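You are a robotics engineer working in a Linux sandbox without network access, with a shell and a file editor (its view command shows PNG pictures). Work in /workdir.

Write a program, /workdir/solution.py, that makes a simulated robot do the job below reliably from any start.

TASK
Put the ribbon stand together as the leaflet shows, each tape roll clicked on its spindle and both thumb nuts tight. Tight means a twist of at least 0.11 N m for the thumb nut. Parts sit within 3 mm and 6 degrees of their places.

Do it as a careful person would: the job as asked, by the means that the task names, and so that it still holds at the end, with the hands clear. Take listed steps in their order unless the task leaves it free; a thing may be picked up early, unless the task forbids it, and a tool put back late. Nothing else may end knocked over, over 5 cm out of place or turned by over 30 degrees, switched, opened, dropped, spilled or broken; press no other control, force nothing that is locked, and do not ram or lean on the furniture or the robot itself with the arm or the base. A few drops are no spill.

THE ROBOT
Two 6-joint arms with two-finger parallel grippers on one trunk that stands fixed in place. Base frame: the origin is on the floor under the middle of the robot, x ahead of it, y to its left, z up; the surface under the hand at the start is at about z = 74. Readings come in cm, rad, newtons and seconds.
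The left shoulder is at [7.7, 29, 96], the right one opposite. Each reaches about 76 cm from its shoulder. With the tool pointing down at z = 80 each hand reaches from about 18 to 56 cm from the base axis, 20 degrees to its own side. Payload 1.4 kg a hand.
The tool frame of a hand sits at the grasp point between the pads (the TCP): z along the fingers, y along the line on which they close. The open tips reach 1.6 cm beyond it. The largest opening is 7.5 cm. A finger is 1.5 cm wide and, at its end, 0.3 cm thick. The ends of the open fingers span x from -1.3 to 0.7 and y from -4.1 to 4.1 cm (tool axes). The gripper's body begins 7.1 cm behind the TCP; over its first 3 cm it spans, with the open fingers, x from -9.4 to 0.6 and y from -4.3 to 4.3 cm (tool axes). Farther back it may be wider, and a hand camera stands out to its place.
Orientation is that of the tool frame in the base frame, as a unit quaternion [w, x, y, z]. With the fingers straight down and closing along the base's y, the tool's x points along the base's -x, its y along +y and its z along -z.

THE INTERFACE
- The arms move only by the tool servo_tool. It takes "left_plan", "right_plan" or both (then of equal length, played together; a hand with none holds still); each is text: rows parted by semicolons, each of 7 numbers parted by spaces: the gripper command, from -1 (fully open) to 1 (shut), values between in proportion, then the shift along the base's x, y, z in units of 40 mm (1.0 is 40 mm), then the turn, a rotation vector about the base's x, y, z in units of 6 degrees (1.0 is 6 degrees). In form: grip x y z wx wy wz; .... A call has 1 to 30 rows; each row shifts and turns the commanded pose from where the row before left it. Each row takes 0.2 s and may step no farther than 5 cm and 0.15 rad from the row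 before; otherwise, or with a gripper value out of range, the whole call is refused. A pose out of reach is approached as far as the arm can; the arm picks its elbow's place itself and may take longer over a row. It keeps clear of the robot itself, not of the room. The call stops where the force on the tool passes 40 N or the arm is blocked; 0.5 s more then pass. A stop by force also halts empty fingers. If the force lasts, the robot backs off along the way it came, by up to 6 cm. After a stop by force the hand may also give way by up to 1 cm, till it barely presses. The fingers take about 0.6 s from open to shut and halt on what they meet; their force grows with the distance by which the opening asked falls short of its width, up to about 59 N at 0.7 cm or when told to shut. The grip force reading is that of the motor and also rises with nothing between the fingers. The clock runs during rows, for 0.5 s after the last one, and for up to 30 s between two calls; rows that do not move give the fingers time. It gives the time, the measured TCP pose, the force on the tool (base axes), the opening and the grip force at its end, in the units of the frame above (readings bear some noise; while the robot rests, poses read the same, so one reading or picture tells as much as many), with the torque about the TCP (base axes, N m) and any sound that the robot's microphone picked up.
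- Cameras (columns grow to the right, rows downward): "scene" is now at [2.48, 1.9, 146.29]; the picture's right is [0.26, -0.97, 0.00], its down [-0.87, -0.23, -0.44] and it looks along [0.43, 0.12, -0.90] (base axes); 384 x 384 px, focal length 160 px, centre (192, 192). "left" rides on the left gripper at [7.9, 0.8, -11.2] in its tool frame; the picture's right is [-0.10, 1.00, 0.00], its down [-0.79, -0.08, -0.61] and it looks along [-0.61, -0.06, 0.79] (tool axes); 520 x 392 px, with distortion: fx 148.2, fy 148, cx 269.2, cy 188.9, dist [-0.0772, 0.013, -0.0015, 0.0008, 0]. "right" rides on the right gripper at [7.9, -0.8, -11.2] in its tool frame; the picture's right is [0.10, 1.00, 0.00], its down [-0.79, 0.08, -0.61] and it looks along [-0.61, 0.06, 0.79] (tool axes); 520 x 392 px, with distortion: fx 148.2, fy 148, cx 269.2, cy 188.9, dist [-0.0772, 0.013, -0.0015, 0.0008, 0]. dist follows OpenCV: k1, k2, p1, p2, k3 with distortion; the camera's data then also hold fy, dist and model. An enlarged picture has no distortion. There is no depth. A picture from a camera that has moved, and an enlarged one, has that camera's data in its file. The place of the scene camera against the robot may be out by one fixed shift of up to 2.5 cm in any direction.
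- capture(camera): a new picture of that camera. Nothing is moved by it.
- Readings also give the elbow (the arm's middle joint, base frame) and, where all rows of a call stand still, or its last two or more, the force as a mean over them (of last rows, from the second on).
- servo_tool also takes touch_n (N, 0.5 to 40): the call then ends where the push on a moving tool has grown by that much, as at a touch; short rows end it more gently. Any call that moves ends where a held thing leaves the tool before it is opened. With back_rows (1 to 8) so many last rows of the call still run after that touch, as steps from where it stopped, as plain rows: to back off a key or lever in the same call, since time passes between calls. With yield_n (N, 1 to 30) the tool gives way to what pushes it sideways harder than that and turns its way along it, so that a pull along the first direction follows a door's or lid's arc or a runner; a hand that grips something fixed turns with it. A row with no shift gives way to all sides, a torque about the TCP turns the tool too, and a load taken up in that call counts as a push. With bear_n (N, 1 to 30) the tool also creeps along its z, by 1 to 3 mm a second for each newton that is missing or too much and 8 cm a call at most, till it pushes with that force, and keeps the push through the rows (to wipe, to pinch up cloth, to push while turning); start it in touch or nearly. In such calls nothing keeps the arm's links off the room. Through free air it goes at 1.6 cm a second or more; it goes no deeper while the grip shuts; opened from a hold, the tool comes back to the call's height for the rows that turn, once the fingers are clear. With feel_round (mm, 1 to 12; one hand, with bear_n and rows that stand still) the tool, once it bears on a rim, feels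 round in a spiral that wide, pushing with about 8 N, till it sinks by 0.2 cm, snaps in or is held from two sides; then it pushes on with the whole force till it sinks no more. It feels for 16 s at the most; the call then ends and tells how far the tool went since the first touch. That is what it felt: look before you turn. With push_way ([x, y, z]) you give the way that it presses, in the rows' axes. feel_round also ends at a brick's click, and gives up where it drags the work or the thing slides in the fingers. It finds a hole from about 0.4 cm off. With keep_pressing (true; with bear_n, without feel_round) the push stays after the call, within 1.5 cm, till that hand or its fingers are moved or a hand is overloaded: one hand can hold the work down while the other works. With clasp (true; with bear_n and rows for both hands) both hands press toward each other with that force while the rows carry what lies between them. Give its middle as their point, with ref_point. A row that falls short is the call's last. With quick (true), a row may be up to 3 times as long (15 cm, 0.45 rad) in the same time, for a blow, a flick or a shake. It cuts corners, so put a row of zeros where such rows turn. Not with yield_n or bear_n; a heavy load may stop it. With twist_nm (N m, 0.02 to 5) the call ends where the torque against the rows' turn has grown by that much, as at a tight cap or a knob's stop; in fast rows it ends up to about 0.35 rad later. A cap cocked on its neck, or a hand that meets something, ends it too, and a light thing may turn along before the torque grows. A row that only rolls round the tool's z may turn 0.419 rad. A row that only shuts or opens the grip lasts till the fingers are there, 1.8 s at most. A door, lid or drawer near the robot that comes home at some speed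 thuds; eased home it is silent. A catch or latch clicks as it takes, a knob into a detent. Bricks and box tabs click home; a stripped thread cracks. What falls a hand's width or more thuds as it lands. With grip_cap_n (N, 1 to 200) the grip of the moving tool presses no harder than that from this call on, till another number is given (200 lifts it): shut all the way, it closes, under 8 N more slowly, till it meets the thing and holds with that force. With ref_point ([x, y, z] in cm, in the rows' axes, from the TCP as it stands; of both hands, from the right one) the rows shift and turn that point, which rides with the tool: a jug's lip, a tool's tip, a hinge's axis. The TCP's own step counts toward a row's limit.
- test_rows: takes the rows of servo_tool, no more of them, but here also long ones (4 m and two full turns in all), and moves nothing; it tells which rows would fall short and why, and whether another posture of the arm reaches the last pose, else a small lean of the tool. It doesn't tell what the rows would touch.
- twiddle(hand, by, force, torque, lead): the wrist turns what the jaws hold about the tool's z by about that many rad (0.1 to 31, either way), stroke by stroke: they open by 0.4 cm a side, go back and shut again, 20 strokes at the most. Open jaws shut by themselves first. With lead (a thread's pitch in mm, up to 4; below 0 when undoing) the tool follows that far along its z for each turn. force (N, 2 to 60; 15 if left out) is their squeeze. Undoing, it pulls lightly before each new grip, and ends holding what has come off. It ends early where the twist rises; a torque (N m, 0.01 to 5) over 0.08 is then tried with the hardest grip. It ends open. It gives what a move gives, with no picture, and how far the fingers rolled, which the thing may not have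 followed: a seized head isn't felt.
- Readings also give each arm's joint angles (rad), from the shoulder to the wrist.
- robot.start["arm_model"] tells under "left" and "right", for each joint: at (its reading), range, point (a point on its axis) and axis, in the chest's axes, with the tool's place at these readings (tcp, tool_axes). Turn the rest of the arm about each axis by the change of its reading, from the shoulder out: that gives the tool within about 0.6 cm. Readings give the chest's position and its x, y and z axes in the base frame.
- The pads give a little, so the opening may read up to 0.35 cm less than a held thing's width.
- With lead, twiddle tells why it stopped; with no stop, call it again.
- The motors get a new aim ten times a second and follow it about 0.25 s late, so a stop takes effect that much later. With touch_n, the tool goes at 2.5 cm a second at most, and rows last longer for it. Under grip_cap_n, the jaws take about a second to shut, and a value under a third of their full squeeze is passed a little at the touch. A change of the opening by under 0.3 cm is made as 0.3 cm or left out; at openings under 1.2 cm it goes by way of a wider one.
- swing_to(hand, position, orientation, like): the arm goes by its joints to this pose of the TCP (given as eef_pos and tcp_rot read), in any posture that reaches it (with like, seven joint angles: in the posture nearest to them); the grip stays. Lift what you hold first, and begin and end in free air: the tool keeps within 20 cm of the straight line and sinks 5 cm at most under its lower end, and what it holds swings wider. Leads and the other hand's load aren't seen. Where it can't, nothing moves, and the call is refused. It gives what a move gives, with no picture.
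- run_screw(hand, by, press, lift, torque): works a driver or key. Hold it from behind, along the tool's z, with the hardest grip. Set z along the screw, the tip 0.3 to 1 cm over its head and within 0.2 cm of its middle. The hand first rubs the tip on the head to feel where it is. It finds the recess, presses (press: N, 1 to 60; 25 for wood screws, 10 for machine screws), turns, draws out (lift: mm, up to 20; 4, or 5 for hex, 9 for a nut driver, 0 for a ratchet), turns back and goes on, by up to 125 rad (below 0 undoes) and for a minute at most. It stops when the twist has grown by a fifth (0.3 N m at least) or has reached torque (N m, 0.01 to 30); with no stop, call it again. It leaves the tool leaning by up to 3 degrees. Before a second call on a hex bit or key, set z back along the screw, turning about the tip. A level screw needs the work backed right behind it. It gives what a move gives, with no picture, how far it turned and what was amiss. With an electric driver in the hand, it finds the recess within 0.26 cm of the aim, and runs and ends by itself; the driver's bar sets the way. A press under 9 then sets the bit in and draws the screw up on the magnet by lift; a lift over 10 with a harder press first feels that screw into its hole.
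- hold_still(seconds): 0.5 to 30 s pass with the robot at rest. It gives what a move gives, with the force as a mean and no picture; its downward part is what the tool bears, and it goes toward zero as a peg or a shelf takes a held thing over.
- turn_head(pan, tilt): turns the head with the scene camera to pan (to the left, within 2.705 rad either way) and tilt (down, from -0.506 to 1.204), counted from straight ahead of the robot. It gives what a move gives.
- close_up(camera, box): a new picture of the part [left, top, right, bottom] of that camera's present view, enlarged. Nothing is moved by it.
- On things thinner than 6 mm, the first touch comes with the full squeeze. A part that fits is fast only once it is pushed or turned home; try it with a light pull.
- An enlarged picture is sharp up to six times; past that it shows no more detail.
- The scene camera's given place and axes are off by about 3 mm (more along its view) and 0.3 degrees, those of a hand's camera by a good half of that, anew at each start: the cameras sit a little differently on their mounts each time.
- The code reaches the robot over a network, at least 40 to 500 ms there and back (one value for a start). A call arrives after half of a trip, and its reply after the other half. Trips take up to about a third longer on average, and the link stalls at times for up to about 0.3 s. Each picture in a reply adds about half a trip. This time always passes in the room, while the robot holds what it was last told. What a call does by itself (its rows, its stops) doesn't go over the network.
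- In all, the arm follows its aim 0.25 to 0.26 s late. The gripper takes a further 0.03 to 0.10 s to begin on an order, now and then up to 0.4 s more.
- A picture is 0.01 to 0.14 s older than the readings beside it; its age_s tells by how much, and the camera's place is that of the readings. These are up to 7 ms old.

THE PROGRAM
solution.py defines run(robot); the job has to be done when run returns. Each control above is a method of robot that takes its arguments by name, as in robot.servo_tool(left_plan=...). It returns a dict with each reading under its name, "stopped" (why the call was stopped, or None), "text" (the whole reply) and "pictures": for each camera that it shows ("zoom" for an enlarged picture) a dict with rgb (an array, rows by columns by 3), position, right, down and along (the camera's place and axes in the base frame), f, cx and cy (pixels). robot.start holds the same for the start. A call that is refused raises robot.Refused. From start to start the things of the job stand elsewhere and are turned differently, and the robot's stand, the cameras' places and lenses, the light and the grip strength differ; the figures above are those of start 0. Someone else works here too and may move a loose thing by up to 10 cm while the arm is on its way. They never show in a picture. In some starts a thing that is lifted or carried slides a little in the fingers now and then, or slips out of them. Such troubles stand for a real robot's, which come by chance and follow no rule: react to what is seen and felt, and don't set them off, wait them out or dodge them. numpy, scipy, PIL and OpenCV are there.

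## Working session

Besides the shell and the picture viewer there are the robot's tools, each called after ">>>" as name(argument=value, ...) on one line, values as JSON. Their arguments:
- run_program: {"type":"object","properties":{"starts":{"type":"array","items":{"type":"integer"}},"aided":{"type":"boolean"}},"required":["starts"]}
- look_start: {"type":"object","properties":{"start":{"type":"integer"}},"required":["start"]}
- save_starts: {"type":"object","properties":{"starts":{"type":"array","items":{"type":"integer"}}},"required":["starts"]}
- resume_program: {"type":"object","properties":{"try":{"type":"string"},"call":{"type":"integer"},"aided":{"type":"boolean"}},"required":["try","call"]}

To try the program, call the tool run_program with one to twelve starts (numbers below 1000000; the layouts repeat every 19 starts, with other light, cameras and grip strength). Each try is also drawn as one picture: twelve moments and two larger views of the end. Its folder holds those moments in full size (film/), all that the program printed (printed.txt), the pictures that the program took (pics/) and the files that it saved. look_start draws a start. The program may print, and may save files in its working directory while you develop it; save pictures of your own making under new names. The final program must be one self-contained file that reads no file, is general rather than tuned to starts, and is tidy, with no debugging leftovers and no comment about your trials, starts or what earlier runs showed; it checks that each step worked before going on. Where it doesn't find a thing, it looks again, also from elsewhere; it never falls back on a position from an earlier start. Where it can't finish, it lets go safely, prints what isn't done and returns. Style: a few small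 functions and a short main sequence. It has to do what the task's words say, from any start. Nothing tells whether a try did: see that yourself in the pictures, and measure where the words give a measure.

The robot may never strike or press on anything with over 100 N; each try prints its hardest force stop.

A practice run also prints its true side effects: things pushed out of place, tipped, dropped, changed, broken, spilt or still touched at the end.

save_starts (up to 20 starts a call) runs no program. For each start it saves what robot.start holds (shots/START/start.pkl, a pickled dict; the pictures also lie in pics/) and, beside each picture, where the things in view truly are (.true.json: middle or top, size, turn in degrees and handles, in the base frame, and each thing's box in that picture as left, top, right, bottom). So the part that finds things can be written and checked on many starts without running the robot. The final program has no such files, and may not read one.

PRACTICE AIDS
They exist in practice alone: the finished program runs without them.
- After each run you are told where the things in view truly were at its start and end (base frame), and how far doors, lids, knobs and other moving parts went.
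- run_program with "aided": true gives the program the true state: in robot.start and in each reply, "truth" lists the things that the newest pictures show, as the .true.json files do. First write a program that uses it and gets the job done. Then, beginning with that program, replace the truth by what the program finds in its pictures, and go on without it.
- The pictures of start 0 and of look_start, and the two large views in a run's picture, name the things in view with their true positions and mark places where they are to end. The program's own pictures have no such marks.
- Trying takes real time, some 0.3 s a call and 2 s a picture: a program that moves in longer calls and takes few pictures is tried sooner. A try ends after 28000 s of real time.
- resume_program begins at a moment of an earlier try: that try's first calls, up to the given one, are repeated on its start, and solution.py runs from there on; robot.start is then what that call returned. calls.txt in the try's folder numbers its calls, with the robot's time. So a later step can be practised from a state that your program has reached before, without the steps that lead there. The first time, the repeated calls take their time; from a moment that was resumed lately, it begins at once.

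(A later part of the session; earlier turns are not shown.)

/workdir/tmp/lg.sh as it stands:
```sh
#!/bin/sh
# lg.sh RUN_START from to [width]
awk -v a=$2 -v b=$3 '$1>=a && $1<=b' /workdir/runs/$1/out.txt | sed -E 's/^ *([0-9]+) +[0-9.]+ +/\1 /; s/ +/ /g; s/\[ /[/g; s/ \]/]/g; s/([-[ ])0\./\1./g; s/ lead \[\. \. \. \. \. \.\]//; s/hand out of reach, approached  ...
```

```bash
cd /workdir; cp -r dev/src tmp/src_057; sh tmp/ev.sh 057 | cut -c1-380; sh tmp/lg.sh 057_start548 860 1030 170 | grep -E "=====|route|TEXT|cross .* left err|lower|pick \[|FAILED|fit#.*nut|RECOG" | grep -v "q \[-\?4[0-9]. [0-9]. 9[0-9]" | cut -c1-130 | head -60
```

```text
## 057_start541
[176 cheek 2] w w [800 nut 1] w w w [930 nut 2] w w [1063 retire] END 1255.6
## 057_start542
[148 cheek 2] w w [195 cheek 3] w w [800 nut 1] w w w [927 nut 2] w w w [1061 retire] END 1173.9
## 057_start543
[183 cheek 3] w w w [272 red] snap T:joint 4 at its end (1 i [1039 retire] END 1128.8
## 057_start544
[157 cheek 2] 178 SLID cheek 2 [ 0.4 -0. -0.5 0.2 -3. -0.2] [409 green] T:body 417 FAIL:the fingers don't get down to the green roll snap T:joint 4 at its end (1 i [819 nut 1] w w w [943 nut 2] w w w [1063 retire] END 1257.7
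## 057_start545
[364 green] 367 FAIL:the green roll is not where it was RECOG green roll q [1.2] #84 [20.3 2.5 75. ] tilt 0 RECOG green roll q [1.9 1.8 1.8 1.8] #85 [20.5 2.9 75. ] tilt 0 snap [785 nut 1] w w w [913 nut 2] w w w [1045 retire] END 1218.8
## 057_start546
[127 cheek 2] 148 SLID cheek 2 [ 0.3 -0. -1.2 1.2 -7.4 0.2] [378 green] snap w w w [790 nut 1] w w w [927 nut 2] w w w [1073 retire] END 1271.1
## 057_start547
[43 site_base] 45 FAIL:the green roll has been moved [98 cheek 1] 118 SLID cheek 1 [ 0.4 -0.1 -0.9 -0.7 -5. 0.2] [775 nut 1] w w w [904 nut 2] w w [1039 retire] END 1503.3
## 057_start548
[0 g] T:body [38 g] RECOG nut 2 q [1.9 1.8 1.8 1.8] #11 [20.1 24.4 74.6] tilt 9 [766 nut 1] w w w [898 nut 2] 898 FAIL:no hand can get at the nut 2 RECOG nut 2 q [1.9 1.9 1.8 1.8] #196 [20.1 24.4 74.6] tilt 11 928 FAIL:the nut 2 is not where it was RECOG nut 2 q [1.9 1.7 1.7 1.6] #203 [20. 24.1 74.8] tilt 1 955 FAIL:the nut 2 is not where it was RECOG nut 2 q [1.9 1.9 1.8 1.8] 
## 057_start549
[287 red] snap T:joint 4 at its end (1 i [813 nut 1] w w w [948 nut 2] w w w [1074 retire] END 1242.8
## 057_start550
[294 red] snap w [792 nut 1] w w w [932 nut 2] w w w [1064 retire] END 1184.5
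## 057_start551
[121 cheek 2] w w [382 green] snap T:joint 4 at its end (1 i [773 nut 1] w w w [1025 retire] END 1232.8
## 057_start552
[89 cheek 2] w w [326 green] snap T:joint 4 at its end (1 i [715 nut 1] w w w [853 nut 2] w w w [980 retire] END 1184.6
869 fit#194 nut 1 .87 d [-.03 .01 -. .17 -.11 -7.68] 
892 fit#195 nut 1 .89 d [.04 -.02 -.07 .12 -.08 -2.27] 
898 ===== 17 install nut 2 real 1269
898 FAILED no hand can get at the nut 2 
909 cross [1] left err [.29 .09 -.22 -.23 -.23 .03] q [-45. 5. 111. 71. 63. -103.]
912 cross [1] left err [-.1 -.27 -.01 .71 .16 .08] q [-8. -15. 137. 50. 66. -71.]
915 cross [1] left err [.3 .19 .19 .26 -.3 .08] q [. 18. 97. 74. 94. -25.]
918 cross [1] left err [-.2 -.07 -.02 -.58 -.6 .01] q [9. -3. 126. 59. 89. 43.]
920 fit#196 nut 2 .93 d [. . -. -. . -.] 
920 fit#197 nut 2 .93 d [-. . -. -. . -.] 
920 fit#198 nut 2 .95 d [. -. -. . . -.] 
920 fit#199 nut 2 .79 d [-. -. -. . . .] 
920 RECOG nut 2 q [1.9 1.9 1.8 1.8] #196 [20.1 24.4 74.6] tilt 11
920 route [0] nut 2 left spot None [.24 1. .21] None
922 cross [2] left err [.18 .25 -.12 -.11 -.46 .51] q [24. 22. 130. 50. 93. 19.]
923 fit#200 nut 2 .66 d [-.07 -.08 .07 -.35 -.13 .89] 
927 lower [4] left -.09 err [.31 -.11 .09 -.35 -.57 -.15] F[-.9 1.2 .3] lead [.1 -.2 .1 -.3 -.6 .]
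928 fit#201 nut 2 .29 d [-.07 -.07 .13 -.02 . 1.24] 
928 fit#202 nut 2 .30 d [-.07 -.07 .13 -.01 -.01 1.21] 
928 FAILED the nut 2 is not where it was 
941 cross [1] left err [.07 -.25 .01 -.24 .15 -.48] q [-51. 9. 108. 74. 59. -111.]
944 cross [1] left err [. -.23 .07 .81 .17 .04] q [-22. -19. 134. 61. 60. -81.]
947 cross [1] left err [.08 .19 .02 .08 -.35 .13] q [34. 9. 106. 67. 92. -50.]
950 cross [1] left err [.05 .02 .08 .04 -.85 .14] q [42. -4. 124. 55. 111. 75.]
952 fit#203 nut 2 .91 d [. -. . . -. .] 
952 fit#204 nut 2 .93 d [-. . -. -. -. .] 
952 fit#205 nut 2 .91 d [. . -. -. . -.] 
952 fit#206 nut 2 .78 d [-. . . -. -. .] 
952 RECOG nut 2 q [1.9 1.7 1.7 1.6] #203 [20. 24.1 74.8] tilt 1
952 route [0] nut 2 left spot None [.57 1. .55] None
954 cross [2] left err [-.14 -.01 -.01 -.15 -.35 -.01] q [12. 11. 139. 41. 86. 19.]
955 fit#207 nut 2 .18 d [-.09 .14 -.04 .03 .02 .6] 
955 fit#208 nut 2 .07 d [2.68 2.23 .07 .05 -.1 -5.93] 
955 FAILED the nut 2 is not where it was 
967 cross [1] left err [-. .06 -.37 -.45 .1 -.31] q [-46. 4. 106. 79. 57. -107.]
970 cross [1] left err [-.09 .1 .36 .64 -.32 .35] q [23. -13. 129. 65. 93. -71.]
973 cross [1] left err [.3 -.26 -.03 -.27 -.21 -.35] q [50. 14. 111. 61. 97. -49.]
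976 cross [1] left err [-.06 .19 .08 -.65 -.38 .53] q [17. 15. 103. 65. 86. 56.]
978 fit#209 nut 2 .94 d [. -. . . . .] 
978 fit#210 nut 2 .95 d [. -. -. . . -.] 
978 fit#211 nut 2 .95 d [. . . -. . .] 
978 fit#212 nut 2 .96 d [-. -. . . -. -.] 
978 RECOG nut 2 q [1.9 1.9 1.8 1.8] #209 [20. 24.1 74.9] tilt 1
978 route [0] nut 2 left spot None [.22 1. .21] None
980 cross [2] left err [.04 .12 -.25 -.08 .14 -.07] q [18. 11. 138. 43. 88. 10.]
981 fit#213 nut 2 .18 d [-.11 .09 .05 .05 . -.17] 
981 fit#214 nut 2 .27 d [2.17 1.05 1.38 -.05 .07 5.35] 
981 FAILED the nut 2 is not where it was 
993 cross [1] left err [-.01 -.23 -.23 -.29 -.53 -.4] q [-43. 2. 114. 68. 64. -98.]
997 cross [2] left err [.13 .25 .06 .12 -.35 -.29] q [-6. -17. 138. 58. 61. -86.]
1000 cross [1] left err [-.22 -.14 .05 .39 -.13 -.2] q [44. 12. 99. 76. 96. -40.]
1003 cross [1] left err [-.04 .08 .07 -.35 -.85 .44] q [-15. 4. 109. 75. 92. -10.]
1005 fit#215 nut 2 .91 d [-. -. . . . .] 
1005 fit#216 nut 2 .93 d [-. . . -. -. .] 
1005 fit#217 nut 2 .98 d [. . -. -. . -.] 
1005 fit#218 nut 2 .95 d [. . -. -. . .] 
1005 RECOG nut 2 q [1.9 1.9 1.9 1.8] #215 [19.9 24.2 74.9] tilt 1
1005 route [0] nut 2 left spot None [.53 1. .46] None
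1007 cross [2] left err [-.1 .13 -.05 -.08 -.27 -.32] q [16. 25. 128. 52. 86. 8.]
1008 fit#219 nut 2 .98 d [.01 -.05 -.15 -.04 -.66 .52] 
```

```bash
cd /workdir && cat dev/final.sh && cat dev/build.sh && wc -l dev/src/*.py
```

```text
#!/bin/sh
# final.sh -> clean solution.py (no debug)
cd /workdir; cat dev/src/*.py > dev/main.py; grep -v '#DEV' dev/main.py > solution.py; python3 -m py_compile solution.py
#!/bin/sh
# build.sh [steps [resume.pkl]] -> dev/main.py, and solution.py with debug hooks
cd /workdir; cat dev/src/*.py > dev/main.py
{ cat dev/main.py dev/debug.py; echo "STEPS=${1:-0}; RESUME='${2:+/workdir/runs/$2}'"; } > solution.py
  227 dev/src/1_geometry.py
  124 dev/src/2_vision.py
  200 dev/src/3_robot.py
  170 dev/src/4_survey.py
  220 dev/src/5_plan.py
  203 dev/src/6_cell.py
  383 dev/src/7_skills.py
   97 dev/src/8_main.py
 1624 total
```

```bash
cd /workdir && cat dev/src/2_vision.py
```

```text
# ---------------------------------------------------------------- measuring in pictures

def camera_pose(picture):
    pose = shift(*picture["position"])
    pose[:3, :3] = Rotation.from_matrix(np.c_[picture["right"], picture["down"], picture["along"]]).as_matrix()
    return pose


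def sample(image, pixels):
    u, v = np.moveaxis(np.float32(pixels - 0.5), -1, 0)
    return cv2.remap(image, u, v, cv2.INTER_LINEAR)


class View:
    """An undistorted picture, the pose of its camera, what of the robot is before it, and the direction of the edges in it."""

    def __init__(self, picture, pose, fingers=()):
        self.rgb, self.pose, self.blinds = np.float32(picture["rgb"]), pose, [(ROBOT_PLATE, shift(0.5)), *fingers]
        self.focal, self.centre = picture["f"], np.array([picture["cx"], picture["cy"]])
        tones = cv2.GaussianBlur(np.sqrt(self.rgb + 8), (0, 0), 1.0)
        tones += tones - tones.mean(2, keepdims=True)
        du, dv = cv2.Sobel(tones, -1, 1, 0), cv2.Sobel(tones, -1, 0, 1)
        uu, vv, uv = (du * du).sum(2), (dv * dv).sum(2), (du * dv).sum(2)
        self.grain = np.dstack([uu - vv, 2 * uv]) / (uu + vv + 6 * np.median(uu + vv) + 0.3)[..., None]

    def pixels(self, points, pose=np.eye(4)):
        local = moved(inv(self.pose) @ pose, points)
        return self.centre + self.focal * local[..., :2] / np.maximum(local[..., 2:], 0.1)

    def shows(self, pixels, border=4):
        return ((pixels > border) & (pixels < np.array(self.rgb.shape[1::-1]) - border)).all(-1)

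    def visible(self, edges, pose, solids):
        """An even choice of the edge samples that show in this picture if their part stands at this pose."""
        points, _, one, other = np.swapaxes(moved_edges(pose, edges), 0, 1)
        eye, pixels, bend = self.pose[:3, 3], self.pixels(points), (one * other).sum(1)
        front = [((eye - points) * normal).sum(1) > 0 for normal in (one, other)]
        keep = np.flatnonzero(self.shows(pixels) & ((front[0] ^ front[1]) | front[0] & ((bend < 0.8) | (bend > 0.9999))))
        keep = keep[np.unique(pixels[keep] // 5 @ (1, 1000), return_index=True)[1]]
        for prism, place in solids + self.blinds:
            lifted = points[keep] + 0.04 * (one + other)[keep]
            keep = keep[~prism.hides(inv(place)[:3] @ self.pose[:, 3], moved(inv(place), lifted))]
        return edges[keep]

    def traces(self, edges, poses):
        """Where the samples fall at the first pose, their normals, and their shifts toward the other poses."""
        pixels = self.pixels(edges[:, 0], poses)
        ways = self.pixels(edges[:, 0] + 0.01 * edges[:, 1], poses[0]) - pixels[0]
        return pixels[0], ways[:, ::-1] * (1, -1) / (norm(ways, axis=1)[:, None] + 1e-9), pixels[1:] - pixels[0]

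    def agreement(self, pixels, normals, blur):
        """How well edges with these normals agree with the picture at these pixels, from -1 to 1."""
        doubled = np.c_[normals[:, 0] ** 2 - normals[:, 1] ** 2, 2 * normals[:, 0] * normals[:, 1]]
        return np.einsum("sni,ni->sn", sample(cv2.GaussianBlur(self.grain, (0, 0), blur), pixels), np.float32(doubled))

    def nearest_edges(self, pixels, normals, reach):
        """How far along each normal the picture's edge lies, and how much to trust it."""
        steps = np.arange(-reach - 2, reach + 2.1, 0.5)
        lines = pixels + steps[:, None, None] * normals
        colours = sum(sample(self.rgb, lines + side * normals[:, ::-1] * (1, -1)) for side in (-1.5, 0, 1.5))
        slopes = norm(colours[3:] + colours[2:-1] - colours[1:-2] - colours[:-3], axis=2)
        steps, each = steps[1:-2] + 0.25, np.arange(len(pixels))
        peaks = (slopes[1:-1] >= slopes[2:]) & (slopes[1:-1] >= slopes[:-2])
        best = 1 + (peaks * slopes[1:-1] * np.exp(-(steps[1:-1, None] / reach) ** 2)).argmax(0)
        before, peak, after = (slopes[best + k, each] for k in (-1, 0, 1))
        offsets = steps[best] + np.clip(0.25 * (before - after) / np.minimum(before - 2 * peak + after, -1e-6), -0.5, 0.5)
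        trust = self.agreement((pixels + offsets[:, None] * normals)[None], normals, 0.7)[0]
        return offsets, np.clip(trust, 0, 1) * peaks[best - 1, each]


def doubt(pose, *sources):
    """The spread of a pose in its own frame. A source is a frame with the spreads along and about its axes."""
    total = np.eye(6) * 1e-6
    for frame, spreads in sources:
        local = inv(pose) @ frame
        steps = np.array([between(np.eye(4), local @ screw(step) @ inv(local)) for step in 0.01 * np.diag(spreads)]) / 0.01
        total += steps.T @ steps
    return np.linalg.cholesky(total)


def balance(normals):
    """Weights that give a few edges of one direction nearly as much say as many of another."""
    weights = 1 / (((normals @ normals.T) ** 8).sum(1) + 0.05 * len(normals))
    return weights / weights.mean()


def fit(views, part, pose, spread, others=()):
    """Lays the part's edges on those in the pictures. Gives its pose and the share of its edges that were found."""
    edges, random, guess = part.edges(), np.random.default_rng(0), np.zeros(6)

    def visible():
        here = pose @ screw(spread @ guess)
        shown = [(view, view.visible(edges, here, part.solids(here) + list(others))) for view in views]
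        return [(view, some) for view, some in shown if len(some) >= 15]

    def traces(shown):
        poses = np.array([pose @ screw(spread @ (guess + step)) for step in 0.01 * np.eye(7, 6, -1)])
        for view, some in shown:
            pixels, normals, shifts = view.traces(some, poses)
            yield view, pixels, normals, shifts / 0.01, (shifts * normals).sum(2).T / 0.01, balance(normals)

    scale, shown = np.inf, visible()
    while shown and scale > 2.5:
        lines = list(traces([(view, some[::len(some) // 300 + 1]) for view, some in shown]))
        slopes = np.vstack([line[4] * np.sqrt(line[5])[:, None] for line in lines])
        effect = slopes.T @ slopes / len(slopes)
        steps = random.normal(size=(1500, 6)) @ np.linalg.cholesky(1.5 * inv(np.eye(6) + effect / scale ** 2)).T
        steps[0], scale = 0, min(scale, np.sqrt(np.trace(effect))) * 0.42
        scores = sum(view.agreement(pixels + np.tensordot(steps, shifts, 1), normals, np.clip(scale / 2, 1, 12)) @ weights
                     for view, pixels, normals, shifts, _, weights in lines)
        guess += steps[np.argmax(scores / (scores.std() + 1e-9) - 0.08 * ((guess + steps) ** 2).sum(1))]
    shown, found = visible(), 0.0
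    for reach in (5, 4, 3, 2, 2) if shown else ():
        lines = [(slopes, weights, *view.nearest_edges(pixels, normals, reach)) for view, pixels, normals, _, slopes, weights in traces(shown)]
        slopes, weights, offsets, trust = (np.concatenate(column) for column in zip(*lines))
        step = np.zeros(6)
        for _ in range(4):
            misses = offsets - slopes @ step
            weighted = slopes.T * weights * trust / (1 + (3 * misses / reach) ** 2) * min(4, 300 / len(trust))
            step = np.linalg.solve(weighted @ slopes + np.eye(6), weighted @ offsets - guess)
        guess += step
        found = np.average((trust > 0.3) & (abs(misses) < 1.5), weights=weights)
    return pose @ screw(spread @ guess), found
```

```bash
cd /workdir && cat dev/src/6_cell.py; cat dev/src/8_main.py
```

```text
# ---------------------------------------------------------------- what the robot knows of the table

PLATE_POINTS = np.mgrid[4:16.1:1.0, -60:60:0.7, 79.3:85.4:1.0].reshape(3, -1).T
ANY_HEADING = shift(z=TABLE) @ turn(Z, np.arange(0, 360, 8))


class Cell:
    """The arms, the parts of the job, and the room that they have."""

    def __init__(self, robot):
        self.link, self.random, self.variety = Link(robot), np.random.default_rng(0), 0.0
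        self.arms = [Arm(self.link, side) for side in ("left", "right")]
        self.head_error, self.fixed, self.table = np.eye(4), PLATE_POINTS, None
        self.base, self.tray = Part("base", "base", "blue"), Part("tray", "tray", "wood")
        self.cheeks = self.in_tray("cheek", "yellow", [shift(x, 8.25, TRAY_TOP) @ turn(Z, 90) for x in (-5.3, -1.1, 3.1)])
        self.bar, = self.in_tray("bar", "black", [shift(-0.1, -1.25, 1.0)])
        self.spindles = self.in_tray("spindle", "white", [shift(x, -6.05, TRAY_TOP) for x in (-4.15, 3.35)])
        self.rings = self.in_tray("ring", "black", [shift(x, -12.05, 2.6) for x in (-4.15, 3.35)])
        self.rolls = [Part(f"{colour} roll", "roll", colour) for colour in ("red", "green")]
        self.spools = [Part(f"{name} spool", "spool", name.replace("gold", "yellow")) for name in ("pink", "gold", "purple", "teal")]
        self.nuts = [Part(f"nut {number}", "nut", "red") for number in (1, 2)]

    def in_tray(self, kind, colour, poses):
        parts = [Part(f"{kind} {number + 1}", kind, colour) for number in range(len(poses))]
        for part, pose in zip(parts, poses):
            part.pose = pose
            part.ride_on(self.tray)
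        return parts

    def other(self, arm):
        return self.arms[1 - self.arms.index(arm)]

    def on_table(self):
        """The parts that ride on no other."""
        parts = [self.base, self.tray, *self.rolls, *self.spools, *self.nuts, *self.cheeks, self.bar, *self.rings]
        return [part for part in parts if not part.host]

    def known(self):
        return [part for top in self.on_table() if top.found for part in (top, *top.riders)]

    def clouds(self, but):
        return [moved(part.pose, CLOUDS[part.kind]) for part in self.known() if part is not but]

    def obstacles(self, but):
        """All that is in a hand's way, but for one part. A hand that holds out a part for the other one is among it."""
        givers = [hand_points(arm, arm.pose(), arm.width) for arm in self.arms if arm.load and arm.load.found]
        return cKDTree(np.vstack([self.fixed, *self.clouds(but), *givers]))

    def footprints(self, but):
        return np.any([covered(cloud) for cloud in self.clouds(but)], 0)

    def varied(self, ratings):
        """The ratings, jumbled after a failure so that the next try goes another way."""
        return ratings * self.random.uniform(1 - self.variety, 1, ratings.shape)

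    def survey(self):
        for arm in self.arms:
            park(self, arm)
        whole = self.link.call("capture", camera="scene")["pictures"]["scene"]
        tiles = [self.link.zoom("scene", camera_pose(whole), (x, y, TABLE), 19) for x in (30, 60) for y in (-20, 8, 36)]
        return Survey([View(picture, self.head_error @ camera_pose(picture)) for picture in (whole, *tiles)])


def vantages(cell, arm, point):
    """Poses of the tool from which the hand's camera has this point in full view."""
    low, high = (25, point[Y] - 30, 89, -70, -10), (58, point[Y] + 30, 96, 70, 35)
    x, y, z, yaw, pitch = cell.random.uniform(low, high, (5000, 5)).T
    tools = shift(x, y, z) @ turn(Z, yaw + (-30 if arm.side == "left" else 30)) @ pointing_down(pitch)
    across, down, ahead, _ = (inv(tools @ arm.eye) @ np.r_[point, 1]).T
    tools = tools[(abs(across) < 0.55 * ahead) & (abs(down / ahead + 0.45) < 0.25) & (ahead < 36) & (reach(arm, tools) > 0.6)]
    return tools[room(arm, arm.inverse(tools), hand_balls(arm, WIDE_OPEN), cell.obstacles(None)) > 2.9]


def viewpoints(cell, arm, point, count):
    """Unlike postures from which to look at a point."""
    tools = vantages(cell, arm, point)
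    joints, chosen = arm.inverse(tools) * (2, 1, 1, 1, 1, 0.4), [0]
    for _ in range(min(count, len(tools))):
        chosen.append(norm(joints[:, None] - joints[chosen], axis=2).min(1).argmax())
    return [tools[k] for k in sorted(chosen[1:], key=lambda k: joints[k, 5])]


def adjust(cell, sightings):
    """Finds the base's pose and the arms' joint offsets and camera mounts that best explain the sightings of the base."""
    start = cell.base.pose

    def misses(values):
        cell.base.pose = start @ shift(*values[:2]) @ turn(Z, values[2])
        for arm, own in zip(cell.arms, values[3:].reshape(2, 12)):
            arm.offsets, arm.mount = own[:6], screw(own[6:])
        errors = [between(cell.base.pose, arm.correction(joints) @ camera @ arm.mount @ seen) for arm, joints, camera, seen in sightings]
        return np.r_[np.ravel(np.divide(errors, np.repeat((0.12, 0.3), 3))), values / np.r_[2, 2, 2, np.tile([1.5] * 6 + [0.18] * 6, 2)]]

    return misses(least_squares(misses, np.zeros(27), loss="soft_l1").x)[:-27].reshape(-1, 6)


def calibrate(cell):
    """Measures the errors of both arms and of the head's camera by looking at the base."""
    cell.link.call("turn_head", pan=0.05, tilt=1.1)
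    survey, base, sightings = cell.survey(), cell.base, []
    pose = survey.find(base, ANY_HEADING, slack=1.2)
    if pose is None:
        raise Failed("the base was not found")
    from_head, _ = fit(survey.views[1:], base, pose, doubt(pose, (survey.views[0].pose, (1.5, 1.5, 1.5, 0, 0, 0)), on_table(base, pose, 0, 1)))
    base.pose, base.found = pose, True
    survey.claim(base)
    cell.fixed = np.vstack([PLATE_POINTS, survey.strangers()])
    for arm in cell.arms:
        for number, tool in enumerate(viewpoints(cell, arm, base.pose[:3, 3], 5)):
            travel(cell, arm, tool)
            view, wide = arm.look(base.pose[:3, 3], 17), 1.0 if number < 2 else 0.5
            spread = doubt(base.pose, (view.pose, wide * np.repeat((1.5, 3.0), 3)))
            measured, share = fit([view], base, base.pose, spread)
            if share > 0.5:
                sightings.append((arm, arm.read_joints(), inv(arm.correction(arm.read_joints())) @ view.pose @ inv(arm.mount),
                                  inv(view.pose) @ measured))
                errors = adjust(cell, sightings)
        if sum(sighting[0] is arm for sighting in sightings) < 3 or np.median(abs(errors)) > 1.5:
            raise Failed(f"the {arm.side} hand's views of the base don't agree")
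    cell.head_error = base.pose @ inv(from_head) @ cell.head_error
    cell.note = errors  #DEV


def take_stock(cell):
    """Checks where all the parts on the table are, and looks for those that are not where they were."""
    survey, first = cell.survey(), cell.table is None
    for part in cell.on_table():
        pose, share = survey.check(part, part.pose) if part.found else (None, 0)
        part.found = share > 0.55
        if part.found:
            part.move_to(pose)
            survey.claim(part)
    for part in cell.on_table():
        if not part.found and (first or part in (cell.base, cell.tray)):
            search(survey, part)
    if first:
        cell.table, cell.fixed = survey.table_top(), np.vstack([PLATE_POINTS, survey.strangers()])
    for part in cell.on_table():
        if not part.found:
            hunt(cell, survey, part)


def search(survey, part):
    """Looks in the head's pictures for a part that stands upright on the table."""
    pose = survey.find(part, ANY_HEADING[:1 if len(handling(part).turns) > 1 else None])
    if pose is not None:
        part.move_to(pose)
        part.found = True
        survey.claim(part)


def viewer(cell, point):
    return max(cell.arms, key=lambda arm: len(vantages(cell, arm, point)))


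def inspect(cell, part, point):
    """Looks at a point from several sides, and notes the part's pose if one explains at least two of the pictures."""
    arm, glimpses, guesses = viewer(cell, point), [], [(1.4, part.pose)]
    for tool in viewpoints(cell, arm, point, 4):
        travel(cell, arm, tool)
        wide = arm.look(point, 30)
        glimpse = Glimpse(Survey([wide]), part, cell)
        spots = [spot for patch in glimpse.nearest(point)[:1] if norm((spot := glimpse.behind(patch, point[Z])) - point) < 8]
        for spot in spots:
            glimpses.append(Glimpse(Survey([wide, arm.look(spot, 1.3 * part.size() + 2)]), part, cell))
            guesses += [guess for patch in glimpses[-1].nearest(spot)[:1] for guess in glimpses[-1].guesses(patch)]
            point = point if best(guesses) is guesses[0] else part.middle(best(guesses)[1])
    weighed = [ranked(glimpse.weigh(pose, 0.7) for glimpse in glimpses) for _, pose in guesses]
    fits = max(weighed, key=lambda fits: sum(max(quality, 0.8) for quality, _ in fits))
    recognised(glimpses, part, fits)  #DEV
    if sum(quality for quality, _ in fits[:2]) > 2.9:
        part.move_to(fits[0][1])
        part.found = True


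def leads(cell, survey, part):
    """Where a lost part may be: where it was last, and at the patches of its colour in the head's and then the hands' pictures."""
    def on_top(point):
        known = np.vstack([*cell.clouds(part), np.r_[point[:2], TABLE]])
        return np.r_[point[:2], known[norm(known[:, :2] - point[:2], axis=1) < 1.5, Z].max() + 1]

    last = part.middle(part.pose)
    if last[Z] > TABLE - 1:
        yield on_top(last)
    yield from (on_top(GRID[patch].mean(0)) for patch in Glimpse(survey, part, cell).nearest(last)[:4])
    for point in sorted(np.mgrid[22:46:23, -20:31:25, TABLE:TABLE + 1].reshape(3, -1).T, key=lambda point: norm(point - last)):
        arm = viewer(cell, point)
        for tool in viewpoints(cell, arm, point, 1):
            travel(cell, arm, tool)
            yield from (GRID[patch].mean(0) for patch in Glimpse(Survey([arm.look(point, 30)]), part, cell).nearest(point)[:2])


def hunt(cell, survey, part):
    """Looks from close by for a lost part, in any attitude."""
    tried = []
    for point in leads(cell, survey, part):
        if all(norm(point - other) > 3 for other in tried):
            tried.append(point)
            inspect(cell, part, point)
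        if part.found:
            break


# ---------------------------------------------------------------- the job

def leaflet(cell):
    """Each part's place on the base, in the leaflet's order, and the heights above it at which it enters and may be let go."""
    places = {cheek: (shift(x, ROW, PLATE) @ turn(Z, 90), 1.2, 0.5) for cheek, x in zip(cell.cheeks, SLOTS)}
    places[cell.bar] = shift(SLOTS[1], ROW - 5.6, PLATE + 2.25), 2.05, 0.5
    for roll, x in zip(cell.rolls, SLOTS):
        places[roll] = shift(x + 1.8, ROW + 1.3, PLATE + 3.95) @ turn(Y, 90) @ shift(z=-0.9), 3.6, 0.6
    for pair, z in ((cell.spools[:2], PLATE), (cell.rings, PLATE + 2.2), (cell.spools[2:], PLATE + 3.0)):
        places.update({part: (shift(x, ROW, z), POST_TOP - z, 1.0) for part, x in zip(pair, POSTS)})
    places.update({nut: (shift(x, ROW, POST_TOP - 0.35), 0.35, 0.25) for nut, x in zip(cell.nuts, POSTS)})
    return {part: Place(cell.base, *place) for part, place in places.items()}


def on_its_post(nut, place):
    local = inv(place.host.pose @ place.pose) @ nut.pose
    return nut.found and norm(local[:3, 3] / (1, 1, 2)) < 0.5 and local[Z, Z] > 0.97


def install(cell, part, place):
    if part.kind == "roll":
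        click_on(cell, part, cell.spindles[cell.rolls.index(part)])
    if part.kind == "nut" and on_its_post(part, place):
        part.ride_on(cell.base)
    if part.host is not cell.base:
        fit_in(cell, part, place)
    if part.kind == "nut":
        tighten(cell, part)


def set_aside(cell, arm):
    """Puts down what the hand holds: in its usual way, else tilted so that it tips over, else as it hangs in the fingers."""
    part = arm.load
    tilts = turn(Y, (25, 45, 90, 105)) if part.kind in DISCS else turn(X, (90, -90, 135, -135))
    for rest in (*handling(part).rests, *map(part.resting, (*tilts, pointing_down() @ arm.hold))):
        poses = spots(cell, part, [rest], 200)
        tools = shift(z=0.5) @ poses[:, None] @ handling(part).turns @ inv(arm.hold)
        ratings = cell.varied(rate(arm, part, tools, 3, cell.obstacles(None)).max(1))
        if ratings.any():
            return put_down(cell, arm, poses[ratings.argmax()])
    raise Failed(f"there is no room for the {part.name}")


def free_hands(cell):
    for arm in cell.arms:
        if arm.load and arm.holds():
            arm.load.lose()
        elif arm.load:
            arm.load.pose, arm.load.found, arm.load = arm.pose() @ arm.hold, False, None
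        if not arm.load and not parked(arm):
            arm.grip(max(arm.opening, arm.reading("grip_width") + 1.4))
            arm.rise(HOVER)
    for arm in cell.arms:
        if arm.load:
            set_aside(cell, arm)


def recover(cell):
    """Frees the hands after a failure and finds out where everything is."""
    free_hands(cell)
    if cell.table is not None:
        take_stock(cell)


def retire(cell):
    """Takes the hands clear of the work, empty."""
    free_hands(cell)
    for arm in cell.arms:
        park(cell, arm)


def persist(cell, step, *arguments):
    """Does a step, and tries it again in other ways if it fails. Tells whether it got done."""
    for attempt in range(14):
        try:
            cell.variety = (0, 0.35, 0.7, 0.9)[attempt % 4]
            if attempt:
                recover(cell)
            step(cell, *arguments)
            return True
        except Exception as failure:
            print(f"Setback: {failure}.")
            log("FAILED", failure, "" if isinstance(failure, Failed) else "CRASH " + _tb.format_exc())  #DEV
    return False


def run(robot):
    cell = Cell(robot)
    places = leaflet(cell)
    left = list(places)
    if persist(cell, calibrate) and persist(cell, take_stock) and persist(cell, site_base, places):
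        while left and persist(cell, install, left[0], places[left[0]]):
            left.pop(0)
    persist(cell, retire)
    print(f"Not done: {', '.join(part.name for part in left)}." if left else "The ribbon stand is put together.")
```

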